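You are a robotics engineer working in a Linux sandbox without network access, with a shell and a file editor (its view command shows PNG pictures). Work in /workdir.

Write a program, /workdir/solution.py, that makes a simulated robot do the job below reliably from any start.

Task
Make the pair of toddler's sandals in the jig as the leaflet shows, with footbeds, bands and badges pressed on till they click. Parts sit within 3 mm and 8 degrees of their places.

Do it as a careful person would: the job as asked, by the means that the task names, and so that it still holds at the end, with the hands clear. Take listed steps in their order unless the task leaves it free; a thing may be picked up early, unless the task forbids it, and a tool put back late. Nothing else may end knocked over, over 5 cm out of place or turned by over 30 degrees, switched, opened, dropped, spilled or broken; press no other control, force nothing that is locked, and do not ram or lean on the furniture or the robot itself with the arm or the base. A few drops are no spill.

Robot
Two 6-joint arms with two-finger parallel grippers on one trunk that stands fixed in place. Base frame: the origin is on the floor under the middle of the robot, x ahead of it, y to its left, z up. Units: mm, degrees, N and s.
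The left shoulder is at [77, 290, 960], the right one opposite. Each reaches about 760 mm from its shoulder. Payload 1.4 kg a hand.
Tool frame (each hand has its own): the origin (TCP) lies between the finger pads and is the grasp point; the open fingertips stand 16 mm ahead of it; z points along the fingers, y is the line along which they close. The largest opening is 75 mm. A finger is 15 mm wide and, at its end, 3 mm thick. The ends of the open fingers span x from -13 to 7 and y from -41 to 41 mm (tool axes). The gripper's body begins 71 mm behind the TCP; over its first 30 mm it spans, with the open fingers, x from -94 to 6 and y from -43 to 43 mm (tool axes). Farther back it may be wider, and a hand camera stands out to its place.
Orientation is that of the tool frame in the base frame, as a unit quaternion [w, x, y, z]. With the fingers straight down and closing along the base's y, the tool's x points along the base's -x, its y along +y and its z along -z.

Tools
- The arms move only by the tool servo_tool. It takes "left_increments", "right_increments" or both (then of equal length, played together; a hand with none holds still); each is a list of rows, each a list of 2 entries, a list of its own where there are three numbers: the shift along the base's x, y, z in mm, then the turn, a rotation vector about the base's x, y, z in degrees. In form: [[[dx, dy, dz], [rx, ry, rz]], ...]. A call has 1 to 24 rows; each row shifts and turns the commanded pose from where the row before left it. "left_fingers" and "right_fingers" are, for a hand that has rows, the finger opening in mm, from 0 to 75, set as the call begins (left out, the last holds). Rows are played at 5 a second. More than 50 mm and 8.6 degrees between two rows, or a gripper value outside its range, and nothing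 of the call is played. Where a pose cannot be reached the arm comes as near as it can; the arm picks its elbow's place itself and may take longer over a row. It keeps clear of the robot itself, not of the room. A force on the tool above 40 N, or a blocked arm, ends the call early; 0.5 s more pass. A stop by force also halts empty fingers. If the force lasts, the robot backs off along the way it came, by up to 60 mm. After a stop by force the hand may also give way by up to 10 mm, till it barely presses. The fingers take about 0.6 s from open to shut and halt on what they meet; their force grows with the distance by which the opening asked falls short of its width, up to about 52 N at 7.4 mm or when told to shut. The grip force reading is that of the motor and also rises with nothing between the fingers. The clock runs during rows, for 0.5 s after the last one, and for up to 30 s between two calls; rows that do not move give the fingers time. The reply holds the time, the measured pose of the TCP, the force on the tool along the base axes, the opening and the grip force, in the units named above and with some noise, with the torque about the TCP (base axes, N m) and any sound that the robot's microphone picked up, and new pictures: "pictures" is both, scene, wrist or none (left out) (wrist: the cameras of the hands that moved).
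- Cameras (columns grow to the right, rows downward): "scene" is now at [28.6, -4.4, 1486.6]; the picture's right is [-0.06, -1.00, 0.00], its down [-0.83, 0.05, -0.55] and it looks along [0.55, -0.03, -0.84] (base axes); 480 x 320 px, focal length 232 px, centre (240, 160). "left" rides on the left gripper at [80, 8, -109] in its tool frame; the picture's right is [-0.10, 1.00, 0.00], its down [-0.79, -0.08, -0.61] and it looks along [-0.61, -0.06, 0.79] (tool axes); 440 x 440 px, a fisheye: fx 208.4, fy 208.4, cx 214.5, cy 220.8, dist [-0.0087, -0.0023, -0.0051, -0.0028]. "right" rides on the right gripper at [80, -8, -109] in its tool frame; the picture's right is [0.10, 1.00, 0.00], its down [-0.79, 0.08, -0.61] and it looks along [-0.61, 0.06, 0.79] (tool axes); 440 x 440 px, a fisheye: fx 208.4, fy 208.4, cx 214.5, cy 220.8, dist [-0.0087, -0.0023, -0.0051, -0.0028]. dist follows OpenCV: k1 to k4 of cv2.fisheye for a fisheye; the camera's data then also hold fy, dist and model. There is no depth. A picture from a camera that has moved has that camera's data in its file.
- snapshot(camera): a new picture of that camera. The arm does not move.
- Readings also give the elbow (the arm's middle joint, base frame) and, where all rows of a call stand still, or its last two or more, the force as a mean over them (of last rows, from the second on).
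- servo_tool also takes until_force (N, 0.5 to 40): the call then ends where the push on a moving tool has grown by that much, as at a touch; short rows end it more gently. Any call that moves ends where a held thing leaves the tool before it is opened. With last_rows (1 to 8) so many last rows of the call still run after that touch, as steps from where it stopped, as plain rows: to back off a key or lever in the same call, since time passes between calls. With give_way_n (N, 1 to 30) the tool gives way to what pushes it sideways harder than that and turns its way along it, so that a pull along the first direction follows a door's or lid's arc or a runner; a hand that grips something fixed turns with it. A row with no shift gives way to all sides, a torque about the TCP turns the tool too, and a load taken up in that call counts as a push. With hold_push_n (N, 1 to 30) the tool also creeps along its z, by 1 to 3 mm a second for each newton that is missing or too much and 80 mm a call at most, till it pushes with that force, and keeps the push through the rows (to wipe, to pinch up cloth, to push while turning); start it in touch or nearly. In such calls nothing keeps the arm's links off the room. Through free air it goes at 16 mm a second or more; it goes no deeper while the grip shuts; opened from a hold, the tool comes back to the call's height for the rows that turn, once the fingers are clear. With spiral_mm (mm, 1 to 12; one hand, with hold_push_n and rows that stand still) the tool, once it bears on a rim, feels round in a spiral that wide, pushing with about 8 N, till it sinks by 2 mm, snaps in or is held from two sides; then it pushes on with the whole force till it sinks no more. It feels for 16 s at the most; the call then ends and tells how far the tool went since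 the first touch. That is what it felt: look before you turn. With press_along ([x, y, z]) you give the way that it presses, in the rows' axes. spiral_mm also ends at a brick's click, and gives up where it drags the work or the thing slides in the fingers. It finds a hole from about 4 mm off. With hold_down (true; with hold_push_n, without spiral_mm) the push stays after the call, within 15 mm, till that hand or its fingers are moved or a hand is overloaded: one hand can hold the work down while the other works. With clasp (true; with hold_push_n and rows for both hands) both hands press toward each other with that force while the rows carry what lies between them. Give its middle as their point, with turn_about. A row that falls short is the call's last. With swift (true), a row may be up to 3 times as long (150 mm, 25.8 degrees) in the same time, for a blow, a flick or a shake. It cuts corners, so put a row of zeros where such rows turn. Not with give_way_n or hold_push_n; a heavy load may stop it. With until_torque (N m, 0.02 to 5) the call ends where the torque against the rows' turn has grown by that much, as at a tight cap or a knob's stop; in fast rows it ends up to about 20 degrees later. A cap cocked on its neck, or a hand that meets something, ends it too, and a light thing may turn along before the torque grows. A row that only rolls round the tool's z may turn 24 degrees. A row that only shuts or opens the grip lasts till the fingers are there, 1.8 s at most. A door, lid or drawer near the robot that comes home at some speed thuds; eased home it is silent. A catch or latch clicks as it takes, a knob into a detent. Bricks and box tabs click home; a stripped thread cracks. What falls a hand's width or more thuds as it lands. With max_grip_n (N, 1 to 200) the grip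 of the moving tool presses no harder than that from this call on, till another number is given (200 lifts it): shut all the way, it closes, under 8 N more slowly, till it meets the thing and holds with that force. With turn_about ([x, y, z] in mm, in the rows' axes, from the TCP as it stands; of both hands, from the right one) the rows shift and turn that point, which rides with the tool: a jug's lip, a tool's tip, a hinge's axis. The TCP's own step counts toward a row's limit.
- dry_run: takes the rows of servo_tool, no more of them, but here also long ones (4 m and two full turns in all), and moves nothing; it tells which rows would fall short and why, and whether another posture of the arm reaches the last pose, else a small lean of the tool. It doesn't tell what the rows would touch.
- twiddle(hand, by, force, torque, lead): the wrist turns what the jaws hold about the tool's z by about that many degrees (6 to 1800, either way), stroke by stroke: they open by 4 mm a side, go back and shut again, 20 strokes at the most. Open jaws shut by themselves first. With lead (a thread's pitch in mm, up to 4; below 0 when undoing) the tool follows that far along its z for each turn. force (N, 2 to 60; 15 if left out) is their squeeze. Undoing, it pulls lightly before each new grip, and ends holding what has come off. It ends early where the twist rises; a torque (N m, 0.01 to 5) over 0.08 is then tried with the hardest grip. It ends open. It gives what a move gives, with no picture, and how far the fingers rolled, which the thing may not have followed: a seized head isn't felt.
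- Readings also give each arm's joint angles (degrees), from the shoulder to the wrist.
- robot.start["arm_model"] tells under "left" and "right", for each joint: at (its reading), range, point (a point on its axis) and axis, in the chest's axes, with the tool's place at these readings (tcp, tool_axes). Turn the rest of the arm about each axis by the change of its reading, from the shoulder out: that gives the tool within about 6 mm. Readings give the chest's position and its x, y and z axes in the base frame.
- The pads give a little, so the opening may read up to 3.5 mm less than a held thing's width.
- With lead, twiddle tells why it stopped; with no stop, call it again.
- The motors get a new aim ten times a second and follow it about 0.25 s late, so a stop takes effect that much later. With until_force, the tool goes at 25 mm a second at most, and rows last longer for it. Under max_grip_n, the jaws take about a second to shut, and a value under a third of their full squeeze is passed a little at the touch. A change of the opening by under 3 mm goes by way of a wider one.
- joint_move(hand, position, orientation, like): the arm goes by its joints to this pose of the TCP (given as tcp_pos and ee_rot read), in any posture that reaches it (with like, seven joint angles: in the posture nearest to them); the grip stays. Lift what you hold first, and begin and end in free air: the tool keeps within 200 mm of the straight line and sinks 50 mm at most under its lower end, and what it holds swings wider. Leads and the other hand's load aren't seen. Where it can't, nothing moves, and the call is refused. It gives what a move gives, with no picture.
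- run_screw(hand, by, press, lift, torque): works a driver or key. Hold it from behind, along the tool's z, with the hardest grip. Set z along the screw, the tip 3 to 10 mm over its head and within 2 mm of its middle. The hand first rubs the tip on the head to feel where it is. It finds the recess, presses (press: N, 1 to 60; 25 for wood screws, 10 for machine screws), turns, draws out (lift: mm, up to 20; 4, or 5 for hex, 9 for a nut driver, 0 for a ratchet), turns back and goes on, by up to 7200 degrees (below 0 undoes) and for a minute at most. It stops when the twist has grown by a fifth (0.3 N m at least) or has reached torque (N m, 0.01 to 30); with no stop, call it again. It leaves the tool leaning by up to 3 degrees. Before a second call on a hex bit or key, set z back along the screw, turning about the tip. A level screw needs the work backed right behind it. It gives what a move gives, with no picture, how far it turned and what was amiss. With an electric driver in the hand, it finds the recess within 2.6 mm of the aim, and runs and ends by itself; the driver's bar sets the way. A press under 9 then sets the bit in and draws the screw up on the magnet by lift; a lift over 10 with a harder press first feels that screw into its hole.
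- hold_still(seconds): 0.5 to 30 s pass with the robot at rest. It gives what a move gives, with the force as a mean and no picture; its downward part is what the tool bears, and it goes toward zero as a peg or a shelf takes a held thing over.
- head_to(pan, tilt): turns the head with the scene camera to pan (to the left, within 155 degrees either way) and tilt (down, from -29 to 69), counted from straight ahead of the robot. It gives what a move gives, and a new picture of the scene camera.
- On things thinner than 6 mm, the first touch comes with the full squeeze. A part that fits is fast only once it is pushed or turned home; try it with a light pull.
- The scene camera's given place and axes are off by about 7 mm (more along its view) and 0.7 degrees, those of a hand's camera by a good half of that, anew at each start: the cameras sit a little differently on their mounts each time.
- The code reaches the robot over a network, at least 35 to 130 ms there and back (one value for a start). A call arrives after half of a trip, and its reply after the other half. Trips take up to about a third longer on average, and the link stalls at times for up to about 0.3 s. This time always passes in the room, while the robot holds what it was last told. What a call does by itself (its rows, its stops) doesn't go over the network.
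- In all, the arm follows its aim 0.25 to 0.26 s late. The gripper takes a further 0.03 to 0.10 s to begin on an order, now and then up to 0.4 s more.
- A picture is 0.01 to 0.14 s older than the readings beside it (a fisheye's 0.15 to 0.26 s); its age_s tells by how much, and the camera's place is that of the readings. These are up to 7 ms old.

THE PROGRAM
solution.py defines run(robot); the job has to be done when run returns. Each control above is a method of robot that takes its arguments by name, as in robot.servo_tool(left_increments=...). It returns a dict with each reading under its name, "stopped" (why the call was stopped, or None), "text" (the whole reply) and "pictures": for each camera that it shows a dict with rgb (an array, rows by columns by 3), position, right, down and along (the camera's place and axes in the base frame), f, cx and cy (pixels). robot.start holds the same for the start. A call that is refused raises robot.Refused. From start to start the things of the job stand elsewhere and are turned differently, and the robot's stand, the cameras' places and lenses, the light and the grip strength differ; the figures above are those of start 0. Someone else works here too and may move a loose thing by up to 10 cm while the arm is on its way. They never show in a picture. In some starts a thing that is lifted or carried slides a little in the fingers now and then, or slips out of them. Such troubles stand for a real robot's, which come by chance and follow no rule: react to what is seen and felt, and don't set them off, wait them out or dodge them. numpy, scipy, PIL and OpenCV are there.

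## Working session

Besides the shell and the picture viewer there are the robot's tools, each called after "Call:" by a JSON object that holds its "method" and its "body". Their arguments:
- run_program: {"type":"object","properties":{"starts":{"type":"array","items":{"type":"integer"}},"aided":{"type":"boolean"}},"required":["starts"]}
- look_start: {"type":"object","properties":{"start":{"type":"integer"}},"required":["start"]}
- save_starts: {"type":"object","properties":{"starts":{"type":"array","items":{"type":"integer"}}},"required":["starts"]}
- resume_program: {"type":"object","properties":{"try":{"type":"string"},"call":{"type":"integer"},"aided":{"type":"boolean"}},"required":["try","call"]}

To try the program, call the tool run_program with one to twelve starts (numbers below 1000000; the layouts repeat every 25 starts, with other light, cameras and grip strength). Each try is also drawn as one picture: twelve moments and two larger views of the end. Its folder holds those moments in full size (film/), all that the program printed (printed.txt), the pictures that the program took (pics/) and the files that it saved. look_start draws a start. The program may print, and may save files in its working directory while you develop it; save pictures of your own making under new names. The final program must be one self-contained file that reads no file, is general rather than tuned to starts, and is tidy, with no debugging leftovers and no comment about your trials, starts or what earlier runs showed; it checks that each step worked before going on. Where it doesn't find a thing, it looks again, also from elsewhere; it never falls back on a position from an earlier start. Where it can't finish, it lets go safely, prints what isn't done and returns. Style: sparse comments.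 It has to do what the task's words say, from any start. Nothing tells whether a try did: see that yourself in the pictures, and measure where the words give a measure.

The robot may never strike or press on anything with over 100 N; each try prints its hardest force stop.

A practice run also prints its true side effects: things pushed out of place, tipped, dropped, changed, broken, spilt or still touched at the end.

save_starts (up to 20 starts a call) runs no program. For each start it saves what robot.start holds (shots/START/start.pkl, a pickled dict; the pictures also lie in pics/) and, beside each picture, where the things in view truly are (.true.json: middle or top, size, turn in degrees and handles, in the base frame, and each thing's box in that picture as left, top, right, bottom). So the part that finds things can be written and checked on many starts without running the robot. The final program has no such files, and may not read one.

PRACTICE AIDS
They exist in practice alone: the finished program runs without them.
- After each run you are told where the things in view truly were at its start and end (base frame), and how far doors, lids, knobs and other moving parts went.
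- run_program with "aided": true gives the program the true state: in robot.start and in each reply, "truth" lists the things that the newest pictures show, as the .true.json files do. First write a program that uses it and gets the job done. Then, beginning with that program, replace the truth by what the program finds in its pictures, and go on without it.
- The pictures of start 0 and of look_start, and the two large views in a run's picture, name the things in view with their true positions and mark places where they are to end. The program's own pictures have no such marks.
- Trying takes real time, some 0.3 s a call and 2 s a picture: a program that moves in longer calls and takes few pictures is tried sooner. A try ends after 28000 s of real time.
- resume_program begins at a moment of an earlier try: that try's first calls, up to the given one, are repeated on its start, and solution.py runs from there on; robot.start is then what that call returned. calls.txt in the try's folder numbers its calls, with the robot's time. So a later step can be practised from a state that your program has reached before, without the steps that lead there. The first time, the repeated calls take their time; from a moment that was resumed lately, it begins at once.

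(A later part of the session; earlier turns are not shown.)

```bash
                if arm.held:
                    self.set_down(arm.held, self.spots(arm.held))
            except Trouble as trouble:
                print(trouble)

    def fit(self, piece):
        for _ in range(ATTEMPTS):
            try:
                if any(arm.held for arm in self.arms):
                    raise Trouble('a hand is not empty')
                self.advance(piece)
            except Trouble as trouble:
                print(trouble)
                self.recover()
            if piece.done:
                return
        raise Trouble(f'the {piece.name} could not be fitted')

    def prepare(self):
        for arm in self.arms:
            self.park(arm)
        self.find_jig()
        for arm in self.arms[::-1]:
            self.calibrate(arm)
        self.survey()


def say(*words):
    print(*(round(float(w), 2) if isinstance(w, float) else w for w in words))
EOF
cat > /tmp/e.py <<'EOF'
import sys; sys.path.insert(0,'/workdir')
from ed import *
sub('d_arm.py','''    def posed(self, q):''','''    def bearing(self, point):
        return np.degrees(np.arctan2(point[1] - 300 * self.side, point[0] - 60))

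    def posed(self, q):''')
sub('f_bench.py','''        azimuth = np.degrees(np.arctan2(point[1] - 300 * arm.side, point[0] - 60))
        return hand_pose(point, azimuth + swing, lean, roll) @ pose(np.array([0.24, 0, -0.97]) * distance - (80, 0, -109))''','''        back = np.array([0.24, 0, -0.97]) * distance - (80, 0, -109)
        return hand_pose(point, arm.bearing(point) + swing, lean, roll) @ pose(back)''')
EOF
python3 /tmp/e.py; python3 build.py
sed -i "s/('PLATE','HOLDER'/('NEXT_JOB','PLATE','HOLDER'/" dbg.py
cat > plantest.py <<'EOF'
import sys; sys.path.insert(0,'/workdir')
from dbg import *
from tab import things
def world(s):
    st=pickle.load(open(f'/workdir/shots/{s}/start.pkl','rb'));W=Worker(Fake(st));T=things(s)
    b=[t['centre'] for t in T if 'star' in t['name']][0];J=at(b[0]+176,b[1]+30.6,740)
    v=st['pictures']['scene'];rgb=v['rgb']+1.0
    W.set_jig(J,View(v,np.median(rgb/rgb.sum(axis=2,keepdims=True),axis=(0,1))))
    W.obstacles[HOLDER]=J@at(-176,0,0);used=set()
    for p in W.pieces:
        key=p.name.split()[-1]
        C=[t for t in T if key in t['name'] and (key!='band' or p.shape.colour in t['name'] and p.name.split()[1] in t['name']) and (key not in('sole','footbed') or p.name.split()[0] in t['name']) and (key!='badge' or p.name.split()[1] in t['name']) and id(t) not in used]
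        if key=='module':C=[t for t in C if 'light' in t['name']]
        if not C:continue
        t=max(C,key=lambda t:p.side*t['centre'][1]);used.add(id(t))
        W.sight(p,at(*t['centre'][:2],740+p.shape.floor,t['yaw']+90)@pose(-p.shape.middle*(1,1,0)))
    return W
if __name__=='__main__':
  for s in map(int,sys.argv[1:]):
    W=world(s);t0=time.time();out=[];worst=0
    for p in W.pieces:
        if p.base is not None:
          seq=[]
          for k in range(5):
            t=time.time()
            try:
              plan=W.plan(p)
              if not plan:
                arm,G,way,end=W.plan_drag(p);seq.append(f'drag{arm.name[0]}({size(way):.0f},lean{np.degrees(np.arccos(-G[2,2])):.0f})');W.sight(p,end)
              elif plan[2] is not None:seq.append(f'stage{plan[0].name[0]}{plan[1].lean}/{plan[1].width:.0f}({plan[2][0,3]:.0f},{plan[2][1,3]:.0f},{heading(plan[2]):.0f})');W.sight(p,plan[2])
              else:
                if seq or plan[1].lean>40:seq.append(f'{plan[0].name[0]}{plan[1].lean}')
                break
            except Trouble as e:seq.append('FAIL');break
            finally:worst=max(worst,time.time()-t)
          if seq:out.append(p.name+': '+' '.join(seq))
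        p.locate(p.goal(),SEATED);p.done=True
    print(s,f'{time.time()-t0:.0f}s worst {worst:.0f}s',' | '.join(out),flush=True)
EOF
(OMP_NUM_THREADS=1 timeout 560 python3 plantest.py $(seq 0 12) > /tmp/p1.txt 2>&1 &  OMP_NUM_THREADS=1 timeout 560 python3 plantest.py $(seq 13 24) > /tmp/p2.txt 2>&1; wait); cat /tmp/p1.txt /tmp/p2.txt
```

```text
0 4s worst 1s left sole: dragl(80,lean8) l34 | left light module: l45 | left footbed: dragl(130,lean62) l34 | left low band: l45 | left star badge: r45
1 8s worst 4s left sole: stagel12/64(351,670,140) l12 | left light module: dragl(130,lean62) l34 | right high band: dragr(130,lean62) stager12/60(381,70,0) l12
2 8s worst 2s right sole: dragr(130,lean35) stager12/64(380,-207,100) r12 | right footbed: stager12/64(421,-220,100) r12
3 6s worst 2s left sole: stagel12/64(451,110,40) r20
4 4s worst 1s 
5 9s worst 4s left sole: dragl(130,lean46) stagel28/64(431,300,100) l12 | left footbed: stagel20/64(461,330,-80) l20
6 5s worst 1s right sole: stager12/64(411,-440,60) r12
7 16s worst 4s left sole: dragl(40,lean8) stagel12/64(521,260,80) l12 | right sole: stager12/64(461,-340,100) r12 | left footbed: stagel12/64(401,140,60) l12 | left low band: FAIL | left high band: stagel-14/28(371,80,0) l12 | right high band: FAIL
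8 8s worst 2s left heel cushion: FAIL | right footbed: stager20/64(521,-320,80) r12 | right low band: stager45/28(461,-260,60) r20 | left high band: stagel55/28(431,190,120) l28
9 7s worst 2s right sole: stager12/64(391,-340,80) r12 | left footbed: dragl(130,lean22) l12
10 6s worst 1s left sole: stagel12/64(451,270,80) l12 | right footbed: dragr(130,lean46) r12
11 22s worst 4s left sole: dragl(90,lean22) dragl(60,lean8) dragl(20,lean8) FAIL | right sole: stager12/64(371,-210,100) r12 | right light module: r45 | right high band: stager55/28(431,-210,60) r20
12 7s worst 3s right sole: stager12/64(351,-470,-120) r12
13 7s worst 1s left sole: dragl(130,lean22) stagel12/64(381,160,60) l12 | left high band: stagel4/60(411,130,160) l20
14 15s worst 4s left sole: stagel20/64(451,110,-120) l12 | right sole: stager12/64(301,-520,40) r12 | left squeaker: FAIL | left low band: stagel12/69(391,80,140) l20 | left high band: stagel4/60(391,80,140) l12
15 4s worst 1s left high band: stagel12/28(321,40,80) r20
16 5s worst 1s left sole: dragl(130,lean8) l12
17 10s worst 3s left sole: stagel20/64(271,-150,80) r12 | right sole: stager12/64(301,-210,-80) l20
18 10s worst 4s left sole: stagel12/64(451,110,40) r20 | right sole: dragr(130,lean22) r12 | left heel cushion: l45 | right footbed: stager40/64(421,-430,-120) r12
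19 6s worst 1s left low band: FAIL
20 6s worst 1s right footbed: stager28/64(471,-250,100) r12
21 9s worst 5s right sole: stager12/64(381,-160,-60) l20
22 5s worst 1s right sole: stager28/64(521,-240,100) r12
23 5s worst 1s left footbed: stagel20/64(441,220,-100) l12
24 6s worst 1s right sole: dragr(130,lean22) stager12/64(481,-320,80) r20 | left light module: stagel12/30(451,310,0) l45 | left low band: l45 | left high band: stagel34/28(451,280,40) l34 | right high band: dragr(130,lean55) r34 | left star badge: r45
```

```bash
cd /workdir && ls && wc -l src/*.py && cat build.py && cat ed.py
```

```text
__pycache__
ba.pkl
ba.py
build.py
close.pkl
col.py
core.py
dbg.py
dev.py
ed.py
exp.py
fing.py
jig1.pkl
jig1.py
kin.py
med_left.npy
med_right.npy
mont.py
pics
plantest.py
resume.txt
rob.py
runs
shots
show.py
sol_dev.py
solution.py
src
src_old1
start0
t1.py
t10.py
t11.py
t12.py
t13.py
t14.py
t15.py
t16.py
t17.py
t2.py
t3.py
t4.py
t5.py
t6.py
t7.py
t8.py
t9.py
tab.py
v
vis.py
  154 src/a_geom.py
  204 src/b_models.py
  298 src/c_vision.py
  231 src/d_arm.py
   76 src/e_parts.py
  281 src/f_bench.py
   95 src/g_plan.py
  293 src/h_work.py
 1632 total
import glob
open('/workdir/core.py','w').write(''.join(open(f).read() for f in sorted(glob.glob('/workdir/src/*.py'))))
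def sub(p,*pairs):
    p='/workdir/src/'+p;s=open(p).read()
    for a,b in zip(pairs[::2],pairs[1::2]):
        assert a in s,(p,a);s=s.replace(a,b)
    open(p,'w').write(s)
def between(p,a,b,new):
    p='/workdir/src/'+p;s=open(p).read();i=s.index(a);j=s.index(b,i) if b else len(s)
    open(p,'w').write(s[:i]+new+s[j:])
```

```bash
cd /workdir && cat src/a_geom.py src/b_models.py
```

```text
"""Assemble a pair of toddler's sandals in the jig.

The world frame is fixed to the jig. One Kalman filter holds the errors of both
arms and the poses of all parts; it is fed with model edges found in the hand
cameras' pictures. Lengths are in mm, angles in degrees, poses are 4x4 matrices.
"""
import collections
import copy
import functools
import itertools

import cv2
import numpy as np
from scipy import ndimage
from scipy.spatial import ConvexHull
from scipy.spatial.transform import Rotation

TABLE = 740.0
EYE = np.eye(4)
UP = np.array([0.0, 0.0, 1.0])


class Trouble(Exception):
    """A step did not work; the caller may try again."""


# ---------------------------------------------------------------- geometry

def pose(shift=(0, 0, 0), turn=(0, 0, 0)):
    T = np.eye(4)
    T[:3, :3] = cv2.Rodrigues(np.radians(np.array(turn, float)))[0]
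    T[:3, 3] = shift
    return T


def at(x, y, z, yaw=0.0):
    return pose((x, y, z), (0, 0, yaw))


def from_axes(x, y, z, origin=(0, 0, 0)):
    u, _, v = np.linalg.svd(np.array([x, y, z], float).T)
    T = pose(origin)
    T[:3, :3] = u @ v
    return T


def inv(T):
    M = np.eye(4)
    M[:3, :3] = T[:3, :3].T
    M[:3, 3] = -T[:3, 3] @ T[:3, :3]
    return M


def put(T, points):
    return np.asarray(points) @ T[:3, :3].T + T[:3, 3]


def nudge(T, step):
    """Shift by step[:3] and turn about the own origin by step[3:], in the parent's axes."""
    M = pose(turn=step[3:]) @ T
    M[:3, 3] = T[:3, 3] + step[:3]
    return M


def lifted(T, height):
    return at(0, 0, height) @ T


def gap(A, B):
    """The nudge that takes A to B."""
    turn = Rotation.from_matrix(B[:3, :3] @ A[:3, :3].T).as_rotvec()
    return np.r_[B[:3, 3] - A[:3, 3], np.degrees(turn)]


def size(v):
    return np.sqrt(np.sum(np.square(v), axis=-1))


def unit(v):
    return v / (size(v)[..., None] + 1e-12)


def dot(a, b):
    return np.sum(a * b, axis=-1)


def ramp(x, low, high):
    return np.clip((x - low) / (high - low), 0, 1)


def wrap(angle, period=360):
    return (angle + period / 2) % period - period / 2


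def heading(T):
    return np.degrees(np.arctan2(T[1, 0], T[0, 0]))


def dragged(T, handle, centre, gyration, step):
    """Where a thing at T ends when a point of it is pulled a short way: it trails like a cart."""
    point, lever = put(T, handle), put(T, handle) - put(T, centre)
    turn = np.degrees(np.cross(lever, step)[2] / (dot(lever[:2], lever[:2]) + gyration ** 2))
    return at(*(point + step), turn) @ pose(-point) @ T


def hand_pose(point, yaw, lean, roll=0.0):
    """Fingers down, camera behind; lean tips the fingers forward about their closing axis."""
    return at(*point, yaw) @ pose(turn=(0, -lean, 0)) @ pose(turn=(roll, 0, 0)) @ pose(turn=(0, 180, 0))


# ---------------------------------------------------------------- kinematics

JOINT_RANGE = np.array([[-148, 173], [-88, 118], [2, 175], [-88, 88], [2, 178], [-118, 118]])
LINK_MASS = np.array([1.4, 1.0, 0.45, 0.4, 0.8])
FLIP = pose(turn=(0, 180, 0))


def chain(q, side):
    """Frames of the six joints and of the tool; side is 1 (left) or -1 (right)."""
    links = (((60, 300 * side, 960), (0, 0, -side * q[0])), ((20, 0, 0), (0, q[1], 0)),
             ((0, 0, 264), (0, q[2] - 90, 0)), ((245, 0, 60), (0, q[3] - 90, 0)),
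             ((0, 0, -74), (side * (q[4] - 90), 0, 0)), ((0, 0, 0), (0, 0, side * q[5])),
             ((-44, 0, -166.3), (0, 180, 0)))
    return list(itertools.accumulate((pose(*link) for link in links), np.matmul))


def joints_for(T, side):
    """Joint angles for a tool pose, and the distance from shoulder to wrist (516 at most)."""
    w = put(T, (-44, 0, -166.3)) - (60, 300 * side, 960)
    azimuth = np.arctan2(w[1], w[0])
    M = at(0, 0, 0, -np.degrees(azimuth)) @ T @ FLIP
    tilt, pitch = np.arcsin(np.clip(-M[1, 2], -1, 1)), np.arctan2(M[0, 2], M[2, 2])
    out, up = np.hypot(w[0], w[1]) - 20 + 74 * np.sin(pitch), w[2] + 74 * np.cos(pitch)
    span, fore = np.hypot(out, up), np.hypot(245, 60)
    bend = np.arccos(np.clip((span ** 2 - 264 ** 2 - fore ** 2) / (2 * 264 * fore), -1, 1))
    q2 = np.arctan2(out, up) - np.arctan2(fore * np.sin(bend), 264 + fore * np.cos(bend))
    q3 = bend + np.arctan2(60, 245)
    q = [-side * azimuth, q2, q3, pitch - q2 - q3 + np.pi, side * tilt + np.pi / 2,
         side * np.arctan2(M[1, 0], M[1, 1])]
    return np.degrees(q), span


def joint_axes(frames, side):
    return np.array([sign * T[:3, k] for T, k, sign in zip(frames, (2, 1, 1, 1, 0, 2), (-side, 1, 1, 1, side, side))])


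def weight_torques(q, side):
    frames = chain(q, side)
    p, axes = np.array([T[:3, 3] for T in frames]), joint_axes(frames, side)
    centres = np.vstack([(p[1:4] + p[2:5]) / 2, p[4], put(frames[6], (-40, 0, -100))])
    return np.array([0.0] + [-0.00981 * LINK_MASS[j - 1:] @ np.cross(axes[j], centres[j - 1:] - p[j])[:, 2]
                             for j in range(1, 6)])


# ---------------------------------------------------------------- shapes

CONTOUR, CREASE, MARK = range(3)


def circle(x, y, radius, count=28):
    a = np.arange(count) * 2 * np.pi / count
    return np.c_[x + radius * np.cos(a), y + radius * np.sin(a)]


def box(x, y, length, width):
    return np.array([[-1, -1], [1, -1], [1, 1], [-1, 1]]) * (length / 2, width / 2) + (x, y)


def mirrored(outline, side):
    return outline if side > 0 else (outline * (1, -1))[::-1]


def outward(outline):
    along = unit(np.roll(outline, -1, axis=0) - outline)
    return np.c_[along[:, 1], -along[:, 0]]


def widened(outline, by):
    after = outward(outline)
    before = np.roll(after, 1, axis=0)
    return outline + by * (before + after) / (1 + dot(before, after))[:, None]


def spread(a, b, step):
    count = max(1, round(size(b - a) / step))
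    return a + (b - a) * (np.arange(count)[:, None] + 0.5) / count


def edge_samples(a, b, face, other_face, role, step):
    """Rows of point, direction, the normals of the two faces that meet there, role and length."""
    points = spread(a, b, step)
    rest = np.r_[unit(b - a), face, other_face, role, size(b - a) / len(points)]
    return np.c_[points, np.tile(rest, (len(points), 1))]


def ring_samples(outline, z, face, role, step):
    corners = np.c_[outline, np.full(len(outline), z)]
    return [edge_samples(a, b, face, np.r_[n, 0], role, step)
            for a, b, n in zip(corners, np.roll(corners, -1, axis=0), outward(outline))]


class Prism:
    """Counter-clockwise outlines (holes clockwise) drawn out from low to high along a frame's z."""
    GRID = 4

    def __init__(self, outlines, low, high, frame=EYE):
        self.outlines, self.frame = [np.array(o, float) for o in outlines], frame
        flat = np.vstack(self.outlines)
        self.low, self.high = np.r_[flat.min(axis=0), low], np.r_[flat.max(axis=0), high]
        self.corners = put(frame, [(*p, z) for p in flat for z in (low, high)])
        self.grid = np.zeros(np.int32((self.high - self.low)[1::-1] * self.GRID + 2), np.uint8)
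        cv2.fillPoly(self.grid, [np.int32((o - self.low[:2]) * self.GRID * 16) for o in self.outlines], 1, shift=4)

    def samples(self, step, top_only=False):
        rows = []
        for outline in self.outlines:
            rows += ring_samples(outline, self.high[2], UP, CREASE if top_only else CONTOUR, step)
            if not top_only:
                rows += ring_samples(outline, self.low[2], -UP, CONTOUR, step)
                normals = np.c_[outward(outline), np.zeros(len(outline))]
                rows += [edge_samples(np.r_[p, self.low[2]], np.r_[p, self.high[2]], a, b, CONTOUR, step)
                         for p, a, b in zip(outline, np.roll(normals, 1, axis=0), normals)]
        rows = np.vstack(rows)
        rows[:, :12] = (rows[:, :12].reshape(-1, 4, 3) @ self.frame[:3, :3].T).reshape(-1, 12)
        rows[:, :3] += self.frame[:3, 3]
        return rows

    def blocks(self, T, eye, rays, limit):
        """Which of the stretches eye + rays * (0..limit) pass through the prism of a thing at T."""
        M = inv(T @ self.frame)
        start, rays = put(M, eye), rays @ M[:3, :3].T + 1e-9
        a, b = (self.low - start) / rays, (self.high - start) / rays
        enter = np.maximum(np.minimum(a, b).max(axis=1), 0)
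        leave = np.minimum(np.maximum(a, b).min(axis=1), limit)
        hit = enter < leave
        t = np.linspace(enter[hit], leave[hit], 20)[..., None]
        cell = np.int32((start[:2] + t * rays[hit, :2] - self.low[:2]) * self.GRID + 0.5)
        hit[hit] = self.grid[cell[..., 1], cell[..., 0]].any(axis=0)
        return hit


class Shape:
    """A solid made of prisms. Its origin is at its bottom, and its x points to the toes once assembled."""

    def __init__(self, colour, prisms, period=360, step=1.5, marks=(), top_only=False, floor=0.0):
        self.colour, self.prisms, self.period, self.floor = colour, prisms, period, floor
        self.corners = np.vstack([p.corners for p in prisms])
        low, high = self.corners.min(axis=0), self.corners.max(axis=0)
        self.middle, self.height = (low + high) / 2, high[2]
        self.radius = size(self.corners - self.middle).max()
        self.small = self.radius < 30
        self.planes = np.unique(ConvexHull(self.corners).equations.round(3), axis=0)
        rows = [p.samples(step, top_only) for p in prisms]
        for mark in marks:
            rows += ring_samples(mark[::-1], self.height, UP, MARK, 1.5)
        self.samples = np.vstack(rows)

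    def blocks(self, T, eye, rays, limit=np.inf):
        return np.any([p.blocks(T, eye, rays, limit) for p in self.prisms], axis=0)

    def distance(self, T, points):
        """Roughly how far the nearest of the points is from the hull."""
        return (put(inv(T), points) @ self.planes[:, :3].T + self.planes[:, 3]).max(axis=1).min()

    def twins(self):
        """The turns that leave the shape as it is."""
        return [at(0, 0, 0, yaw) for yaw in range(0, 360, self.period or 15)]


PLATE_HEIGHT, RIM_HEIGHT, SOLE_HEIGHT, BED_HEIGHT, POCKET, TAB = 12.0, 5.7, 18.0, 14.0, 7.0, 11.0
SEAT_X, SEAT_Y = 7.3, 62.1
MODULE_X, SQUEAKER_X, CUSHION_X, LOW_X, HIGH_X = 29.8, -16.1, -62.0, 27.9, -16.1
FOOT = cv2.convexHull(np.float32(np.vstack(
    [circle(-65, 0, 28.05, 48), circle(27.9, 0.2, 38.8, 60), circle(54.6, -10.85, 25.15, 44)])))[:, 0].astype(float)
RIM = np.array([(-93.9, 0), (-91.3, -11.8), (-84.5, -21.3), (-74.8, -27.2), (-9, -39.95), (40.6, -39.85),
                (63.9, -35.1), (73.3, -29.2), (78.8, -21), (80.8, -11.5), (79.2, -1.3), (66.4, 18.2), (57.4, 27.6),
                (46.4, 35.4), (40.2, 37.9), (28.4, 40.1), (-8.6, 40.1), (-74.8, 27.1), (-84.5, 21.2), (-91.3, 11.7)])
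POCKETS = [box(MODULE_X, 0, 23.5, 31.4), circle(SQUEAKER_X, 0, 8.65), circle(CUSHION_X, 0, 13.7)]
SLOTS = [box(x, side * y, 21, 4.8) for x, y in ((LOW_X, 30.95), (HIGH_X, 26.5)) for side in (1, -1)]
ACROSS = from_axes((0, 1, 0), (0, 0, 1), (1, 0, 0))
LENGTHWISE = from_axes((0, 0, 1), (1, 0, 0), (0, 1, 0))


def rounded(outline, height, bevel):
    return [Prism([outline], bevel, height - bevel), Prism([widened(outline, -bevel)], 0, height)]


def foot_shape(colour, height, marks, side):
    return Shape(colour, [Prism([mirrored(FOOT, side)], 0, height)], step=3, marks=marks, top_only=True)


def band_shape(colour, span, height, rise, marks=()):
    def arch(half, top):
        a = np.linspace(0, 1, 12) ** 1.6 * np.pi / 2
        a = np.r_[a / 2, np.pi / 2 - a[-2::-1] / 2][::2]
        quarter = np.c_[half * np.abs(np.cos(a)) ** 0.615, height - rise + (rise - height + top) * np.sin(a) ** 0.615]
        return np.vstack([(half, TAB), quarter, (quarter * (-1, 1))[-2::-1], (-half, TAB)])
    profile = np.vstack([arch(span / 2, height), arch(span / 2 - 6, height - 5.3)[::-1]])
    tabs = [Prism([box(0, side * (span / 2 - 3.5), 20, 4)], 0, TAB) for side in (1, -1)]
    return Shape(colour, [Prism([profile], -14, 14, ACROSS)] + tabs, period=180, marks=marks)


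def badge_shape(colour, lobes, notch):
    a = np.arange(6 * lobes) * np.pi / 3 / lobes
    reach = notch + (11 - notch) * np.abs(np.cos(a * lobes / 2)) ** (lobes < 6 and 1.5 or 0.8)
    outline = np.c_[np.sin(a), -np.cos(a)] * reach[:, None]
    layers = [Prism([outline * scale], low, high) for scale, low, high in ((0.85, 6, 8.5), (1, 8.5, 12.5), (0.8, 12.5, 15))]
    return Shape(colour, layers + [Prism([circle(0, 0, 3.5, 12)], 0, 6)], step=1, floor=11)


def rim_shape(side):
    return Shape('rim', [Prism([mirrored(widened(RIM, 6.25), side), mirrored(RIM, side)[::-1]], 0, RIM_HEIGHT)], step=3)


def gripper_shape(width):
    back = np.array([(0, 17), (2.5, 16), (7, -2), (9.5, -20), (19, -38), (27, -48), (27, -60), (0, -60)])[::-1]
    blade = [(17, -6.5), (0, -20.5), (-27, -45), (-60, -80), (-60, 7), (17, 7)][::-1]
    prisms = [Prism([box(-40, 0, 108, 130)], -200, -48)]
    for side in (1, -1):
        prisms.append(Prism([mirrored((back + (width / 2, 0))[:, ::-1], side)[::-1, ::-1]], 2, 7.5, ACROSS))
        prisms.append(Prism([blade], side * (width / 2 + 1.5) - 1, side * (width / 2 + 1.5) + 1, LENGTHWISE))
    return prisms


def lattice(*spans):
    return np.array(list(itertools.product(*(np.linspace(*span) for span in spans))))


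@functools.cache
def hand_points(width):
    """Points on the fingers, the gripper's body, the wrist and the camera, in the tool's frame."""
    rows = ((16.5, -9, 3), (8, -14, 5), (-2, -23, 7), (-14, -34, 9), (-26, -46, 13), (-38, -60, 19), (-50, -85, 27))
    finger = np.array([(x, width / 2 + y, z) for z, far, thick in rows for x, y in
                       [(x, 0) for x in np.linspace(far, 7, 5)] + [(7, thick), (0, thick), (far, 3)]])
    return np.vstack([finger, finger * (1, -1, 1), lattice((-94, 6, 6), (-45, 45, 5), (-100, -65, 2)),
                      lattice((-80, -8, 3), (-38, 38, 3), (-200, -130, 3)), lattice((66, 96, 3), (-24, 24, 4), (-124, -96, 3))])


PLATE = Shape('wood', [Prism([box(0, 0, 216.7, 239.9)], 0.6, PLATE_HEIGHT - 0.6)], period=180, step=4)
NEXT_JOB = Shape('grey', [Prism([box(20, -715, 560, 400)], 0, 30)], step=50)
HOLDER = Shape('grey', [Prism([box(0, 0, 31, 102)], 0, 16.5)])
LEAFLET = Shape('white', [Prism([[(0, -97), (265, 38), (265, 45), (0, 97)]], -210, 210, LENGTHWISE)], step=50)
MODULE = Shape('green', [Prism([box(0, 0, 21.6, 29.6)], 0.3, 15.7)], period=180, step=1)
SQUEAKER = Shape('yellow', rounded(circle(0, 0, 7.75), 16, 1.2), period=0, step=1)
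CUSHION = Shape('red', rounded(circle(0, 0, 12.7, 36), 16, 1.6), period=0, step=1)

PINCH = np.array([-2.5, 0, 11.5])
TIP = 16.5
TIP_CORNERS = np.array([(-6, 0, 16.5), (4.5, 0, 16.5), (6.8, 0, 15.4)])
# The outline of a finger as its camera sees it, from the pad's far edge round the tip to its back.
FINGER = np.array([(-43.9, 1.98, -27), (-19.7, 0.37, 0), (-5.85, 0.41, 16.43), (4.38, 0.4, 16.27),
                   (6.55, 2.33, 15.31), (4.4, 6.74, -2), (7.34, 9.17, -20), (5.78, 18.71, -38)])
MOUNT = {1: from_axes((-0.0974, 0.9952, 0.0002), (-0.7871, -0.0769, -0.6121), (-0.6091, -0.0598, 0.7908),
                      (80.11, 7.82, -108.79)),
         -1: from_axes((0.097, 0.9953, 0.0001), (-0.7871, 0.0768, -0.612), (-0.6092, 0.0593, 0.7908),
                       (80.07, -7.85, -110.04))}
```

```bash
cd /workdir && cat src/c_vision.py
```

```text
# ---------------------------------------------------------------- pictures

# hue, its half width, least and greatest saturation
COLOURS = {'teal': (150, 13, 0.13, 1), 'green': (106, 22, 0.07, 1), 'blue': (197, 12.5, 0.1, 1),
           'purple': (238, 24, 0.09, 1), 'red': (-36, 16, 0.14, 1), 'orange': (-8, 10, 0.25, 1),
           'yellow': (23, 11, 0.15, 1), 'wood': (3, 14, 0.06, 0.42), 'table': (178, 22, 0.03, 0.22)}


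def sample(image, pixels):
    grid = np.float32(pixels).reshape(-1, pixels.shape[-2], 2)
    values = cv2.remap(image, grid[..., 0], grid[..., 1], cv2.INTER_LINEAR)
    return values.reshape(pixels.shape[:-1] + image.shape[2:])


class View:
    """A picture with its lens, its colours balanced on a known grey."""

    def __init__(self, picture, grey):
        self.focal = np.array([picture['f'], picture.get('fy', picture['f'])])
        self.centre = np.array([picture['cx'], picture['cy']])
        self.dist = picture.get('dist')
        self.T = from_axes(picture['right'], picture['down'], picture['along'], picture['position'])
        self.image = cv2.GaussianBlur(np.float32(picture['rgb'] * grey.mean() / grey), (0, 0), 0.6)
        r, g, b = cv2.GaussianBlur(self.image, (0, 0), 0.6).transpose(2, 0, 1)
        warm, green = (r - b) / (r + g + b + 15), (2 * g - r - b) / (r + g + b + 15) / 1.73
        self.hue, self.saturation = np.degrees(np.arctan2(green, warm)), np.hypot(warm, green)
        self.light = self.image[..., 1]
        self.maps = {}
        table = self.light[self.like('table') > 0.9]
        self.level = np.percentile(table, 65) if len(table) > 2000 else 105.0

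    def like(self, colour):
        """How much each pixel looks like a colour, from 0 to 1."""
        if colour not in self.maps:
            if colour == 'white':
                like = ramp(self.image.min(axis=2) / self.level, 1.0, 1.35) * ramp(self.saturation, 0.1, 0.06)
            elif colour == 'rim':
                like = ramp(self.image[..., 0] / self.level, 1.5, 1.0) * ramp(self.saturation, 0.16, 0.09)
            elif colour == 'dark':
                like = ramp(self.image.max(axis=2) / self.level, 1.15, 0.85) * ramp(self.saturation, 0.11, 0.05)
            else:
                hue, width, low, high = COLOURS[colour]
                like = (ramp(np.abs(wrap(self.hue - hue)), width + 3, width - 3) * ramp(self.light, 8, 20)
                        * ramp(self.saturation, 0.75 * low, 1.25 * low) * ramp(self.saturation, 1.1 * high, 0.9 * high))
            self.maps[colour] = np.float32(like)
        return self.maps[colour]

    def stretch(self, angle):
        return 1 + angle ** 2 * np.polyval(self.dist[::-1], np.minimum(angle, 1.4) ** 2)

    def project(self, points):
        X = put(inv(self.T), points)
        off = size(X[..., :2]) + 1e-9
        angle = np.arctan2(off, X[..., 2])
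        return X[..., :2] * (angle * self.stretch(angle) / off)[..., None] * self.focal + self.centre

    def rays(self, pixels):
        m = (np.asarray(pixels, float) - self.centre) / self.focal
        if self.dist is None:
            return unit(np.concatenate([m, np.ones_like(m[..., :1])], axis=-1)) @ self.T[:3, :3].T
        angle = size(m)
        for _ in range(5):
            angle = size(m) / self.stretch(angle)
        X = np.concatenate([unit(m) * np.sin(angle)[..., None], np.cos(angle)[..., None]], axis=-1)
        return X @ self.T[:3, :3].T

    def on_level(self, pixels, z):
        rays = self.rays(pixels)
        return self.T[:3, 3] + rays * ((z - self.T[2, 3]) / np.minimum(rays[..., 2], -1e-3))[..., None]

    def shows(self, pixels, margin=8):
        inside = np.all((pixels > margin) & (pixels < np.array(self.light.shape[::-1]) - 1 - margin), axis=-1)
        return inside if self.dist is None else inside & (size(pixels - self.centre) < 226 - margin)

    def blobs(self, colour, fill):
        mask = cv2.morphologyEx(np.uint8(self.like(colour) > 0.5), cv2.MORPH_CLOSE, np.ones((3, 3)))
        count, labels, stats, _ = cv2.connectedComponentsWithStats(mask)
        for k in range(1, count):
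            if stats[k, cv2.CC_STAT_AREA] >= 12:
                blob = labels == k
                yield ndimage.binary_fill_holes(blob) if fill else blob

    def normals(self, points, directions, outward_hint):
        pixels = self.project(points)
        along = unit(self.project(points + 0.05 * directions) - pixels)
        normals = np.c_[-along[:, 1], along[:, 0]]
        return pixels, normals * np.sign(dot(normals, self.project(points + 0.05 * outward_hint) - pixels))[:, None]

    def seek_edges(self, pixels, normals, reach, colour, by_shade):
        """Along each normal, the nearest clear step from the colour to another (or from light to dark)."""
        t = np.arange(-reach - 3, reach + 3.01, 0.5)
        line = pixels[:, None] + normals[:, None] * t[:, None]
        side = np.c_[-normals[:, 1], normals[:, 0]][:, None]
        rgb = sum(sample(self.image, line + k * side) for k in (-1, 0, 1)) / 3
        like = sum(sample(self.like(colour), line + k * side) for k in (-1, 0, 1)) / 3
        step = size(rgb[:, 8:-4] - rgb[:, 4:-8])
        inner, outer = rgb[:, 2:-10, 1], rgb[:, 10:-2, 1]
        shade = ramp((inner - outer) / (inner + 5), 0, 0.16) * like[:, 1:-11]
        fits = np.where(by_shade[:, None], shade, like[:, 1:-11] - like[:, 11:-1])
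        if colour == 'wood':
            fits *= sample(self.like('table'), line)[:, 12:]
        peak = np.zeros(step.shape, bool)
        peak[:, 1:-1] = (step[:, 1:-1] >= step[:, :-2]) & (step[:, 1:-1] > step[:, 2:])
        score = np.where(peak & (fits > 0.3), fits * np.sqrt(step) * np.exp(-0.5 * (t[6:-6] / reach) ** 2), 0)
        rows, best = np.arange(len(pixels)), np.clip(score.argmax(axis=1), 1, step.shape[1] - 2)
        a, b, c = (step[rows, best + k] for k in (-1, 0, 1))
        return t[6:-6][best] + 0.25 * (a - c) / np.minimum(a - 2 * b + c, -1e-6), score[rows, best] > 0


def hidden(eye, rays, limit, solids):
    mask = np.zeros(len(rays), bool)
    for solid, T in solids:
        mask |= solid.blocks(T, eye, rays, limit)
    return mask


def visible_edges(view, shape, T, solids):
    """Edge samples of a shape at T that the view shows clear of the other solids."""
    eye, rows = put(inv(T), view.T[:3, 3]), shape.samples
    rays = rows[:, :3] - eye
    top, wall = dot(rows[:, 6:9], rays) < 0, dot(rows[:, 9:12], rays) < 0
    wall_pixels = -dot(rows[:, 9:12], rays) * shape.height * view.focal[0] / dot(rays, rays)
    inner = top & ((rows[:, 12] == MARK) | ((rows[:, 12] == CREASE) & (wall_pixels > 4)))
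    keep = inner | ((top != wall) & (rows[:, 12] != MARK))
    rows, rays, inner = rows[keep], rays[keep], inner[keep]
    out = unit(np.cross(rows[:, 3:6], rays))
    out *= np.sign(dot(out, rows[:, 9:12] + rows[:, 6:9] * ~inner[:, None]))[:, None]
    R, eye = T[:3, :3].T, view.T[:3, 3]
    points, rays, out, directions = put(T, rows[:, :3]), rays @ R, out @ R, rows[:, 3:6] @ R
    pixel = size(rays) / view.focal[0]
    aside = out * pixel[:, None]
    keep = view.shows(view.project(points)) & (size(rays) < np.where((rows[:, 12] == MARK) | (shape.colour == 'rim'), 230, 520))
    keep &= inner | ~(shape.blocks(T, eye, rays + 1.2 * aside) | shape.blocks(T, eye, rays + 3 * aside))
    for k in (-3, 3):
        keep[keep] = ~hidden(eye, (rays + k * aside)[keep], 0.97, solids)
    length = rows[:, 13] * size(np.cross(directions, unit(rays))) / pixel
    weight = np.minimum(length / 2.5, 1) * np.where(rows[:, 12] == MARK, 0.3, 1)
    return rows[keep, :3], rows[keep, 3:6], out[keep] @ R.T, inner[keep], weight[keep]


def finger_edges(width):
    rows = []
    for a, b in zip(FINGER, FINGER[1:]):
        for side in (1, -1):
            ends = (np.array([a, b]) + (0, width / 2, 0)) * (1, side, 1)
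            middle = np.array([0, side * (width / 2 + 5), -22])
            rows += [np.r_[p, unit(ends[1] - ends[0]), unit(p - middle)] for p in spread(*ends, 2.5)]
    rows = np.array(rows)
    return rows[:, :3], rows[:, 3:6], rows[:, 6:], np.zeros(len(rows), bool), np.ones(len(rows))


def climb(score, start, moves, steps):
    """Pattern search for the highest score."""
    best, p = score(start), start
    for step in steps:
        for move in np.vstack([np.diag(moves), -np.diag(moves)]) * step:
            trial = score(p + move)
            if trial > best:
                best, p = trial, p + move
    return best, p


def overlap(a, b):
    return (a & b).sum() / max((a | b).sum(), 1)


def match_blob(view, blob, shape, attitude, floor, solids):
    """Best overlap of a colour blob with a shape that rests on a level, and the pose that gives it."""
    x, y, w, h = cv2.boundingRect(np.uint8(blob))
    pad, stride = max(w, h) // 2 + 4, max(1, max(w, h) // 26)
    grid = np.mgrid[x - pad:x + w + pad:stride, y - pad:y + h + pad:stride].reshape(2, -1).T
    grid, eye = grid[view.shows(grid, 2)], view.T[:3, 3]
    grid = grid[~hidden(eye, view.rays(grid), np.inf, solids)]
    rays, seen = view.rays(grid), blob[grid[:, 1], grid[:, 0]]
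    if seen.sum() < 8:
        return 0.0, EYE
    base = pose(-put(attitude, shape.middle)) @ attitude
    level = floor - put(base, shape.corners)[:, 2].min()
    period = shape.period if attitude is EYE else 360

    def placed(p):
        return at(p[0], p[1], level, p[2]) @ base

    def centre(mask):
        return view.on_level(grid[mask].mean(axis=0), level)[:2]

    def score(p):
        return overlap(shape.blocks(placed(p), eye, rays), seen)

    guesses = [np.r_[centre(seen), yaw] for yaw in range(0, max(period, 1), 15)]
    for p in guesses * 2:
        mask = shape.blocks(placed(p), eye, rays)
        if mask.any():
            p[:2] += centre(seen) - centre(mask)
    moves = (shape.radius / 80 + 0.2, shape.radius / 80 + 0.2, bool(period))
    best, p = max((climb(score, p, moves, (4, 4, 4, 2, 2, 1, 1)) for p in sorted(guesses, key=score)[-2:]),
                  key=lambda item: item[0])
    return best, placed(p)


# ---------------------------------------------------------------- estimation

class Belief:
    """Mean and covariance of all unknowns."""

    def __init__(self):
        self.x, self.P = np.zeros(0), np.zeros((0, 0))

    def add(self, sigma, mean=0.0):
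        cells = np.arange(len(sigma)) + len(self.x)
        self.x, self.P = np.pad(self.x, (0, len(sigma))), np.pad(self.P, (0, len(sigma)))
        self.reset(cells, sigma, mean)
        return cells

    def reset(self, cells, sigma, mean=0.0):
        self.fade(cells, 0.0, sigma)
        self.x[cells] = mean

    def fade(self, cells, keep, sigma):
        """Let the cells drift towards fresh noise of that size."""
        self.x[cells] *= keep
        self.P[cells] *= keep
        self.P[:, cells] *= keep
        self.loosen(cells, np.multiply(sigma, np.sqrt(1 - keep ** 2)))

    def save(self):
        return self.x.copy(), self.P.copy()

    def restore(self, saved):
        self.x, self.P = saved[0].copy(), saved[1].copy()

    def loosen(self, cells, sigma):
        self.P[cells, cells] += np.square(sigma)

    def measure(self, function, sigma):
        """Take in that the function of the unknowns is zero."""
        value = function(self.x)
        slope = np.array([function(self.x + 1e-4 * e) - value for e in np.eye(len(self.x))]) / 1e-4
        gain = self.P @ slope / (slope @ self.P @ slope + sigma ** 2)
        self.x, self.P = self.x - gain * value, self.P - np.outer(gain, slope @ self.P)

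    def twists(self, function, cells):
        """Derivative of a pose by the cells, as twists (turn, shift) about the world's origin."""
        back, J = inv(function(self.x)), np.zeros((6, len(self.x)))
        for cell in cells:
            x = self.x.copy()
            x[cell] += 1e-4
            D = function(x) @ back
            J[:, cell] = np.r_[D[2, 1], D[0, 2], D[1, 0], D[:3, 3]] / 1e-4
        return J


class Part:
    """A thing with a pose in the world or, while held, in a hand."""

    def __init__(self, belief, name, shape, T=None):
        self.belief, self.name, self.shape, self.base = belief, name, shape, T
        self.cells = belief.add(np.zeros(6))
        self.holder = None
        self.done = False

    def locate(self, T, sigma, holder=None):
        self.base, self.holder = T, holder
        self.belief.reset(self.cells, sigma)

    def local(self, x=None):
        pivot = PINCH if self.holder else self.base[:3, 3]
        return nudge(pose(pivot), (self.belief.x if x is None else x)[self.cells]) @ pose(-pivot) @ self.base

    def pose(self, x=None):
        return self.holder.tool(x) @ self.local(x) if self.holder else self.local(x)

    def centre(self):
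        return put(self.pose(), self.shape.middle)

    def twists(self):
        return self.belief.twists(self.pose, np.r_[self.cells, self.holder.cells] if self.holder else self.cells)


def edge_terms(view, colour, blur, T, edges, reach):
    """Information about a thing's twist from its edges, and the share of them found in place."""
    points, directions, out, by_shade, weight = edges
    if len(points) < 4:
        return np.zeros((6, 6)), np.zeros(6), None
    points = put(T, points)
    pixels, normals = view.normals(points, directions @ T[:3, :3].T, out @ T[:3, :3].T)
    offset, found = view.seek_edges(pixels, normals, reach, colour, by_shade)
    slope = np.stack([dot(view.project(points + 0.01 * e) - pixels, normals) / 0.01 for e in np.eye(3)], axis=1)
    # The last two unknowns take up how much blur widens outlines and shaded edges.
    A = np.c_[np.cross(points, slope), slope, ~by_shade, by_shade]
    trust = weight * found / (1 + (offset / max(0.6, reach / 4)) ** 2) / (0.3 + 0.08 * reach) ** 2
    trust /= (1 + (size(points - view.T[:3, 3]) / 260) ** 4) * (6 if colour == 'rim' else 1)
    H, b = A.T @ (A * trust[:, None]), A.T @ (trust * offset)
    share = H[:6, 6:] @ np.linalg.inv(H[6:, 6:] + np.diag([1 / blur ** 2, 10.0]))
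    agree = weight @ (found & (np.abs(offset) < 1.3)) / weight.sum() if weight.sum() > 5 else None
    return H[:6, :6] - share @ H[6:, :6], b[:6] - share @ b[6:], agree
```

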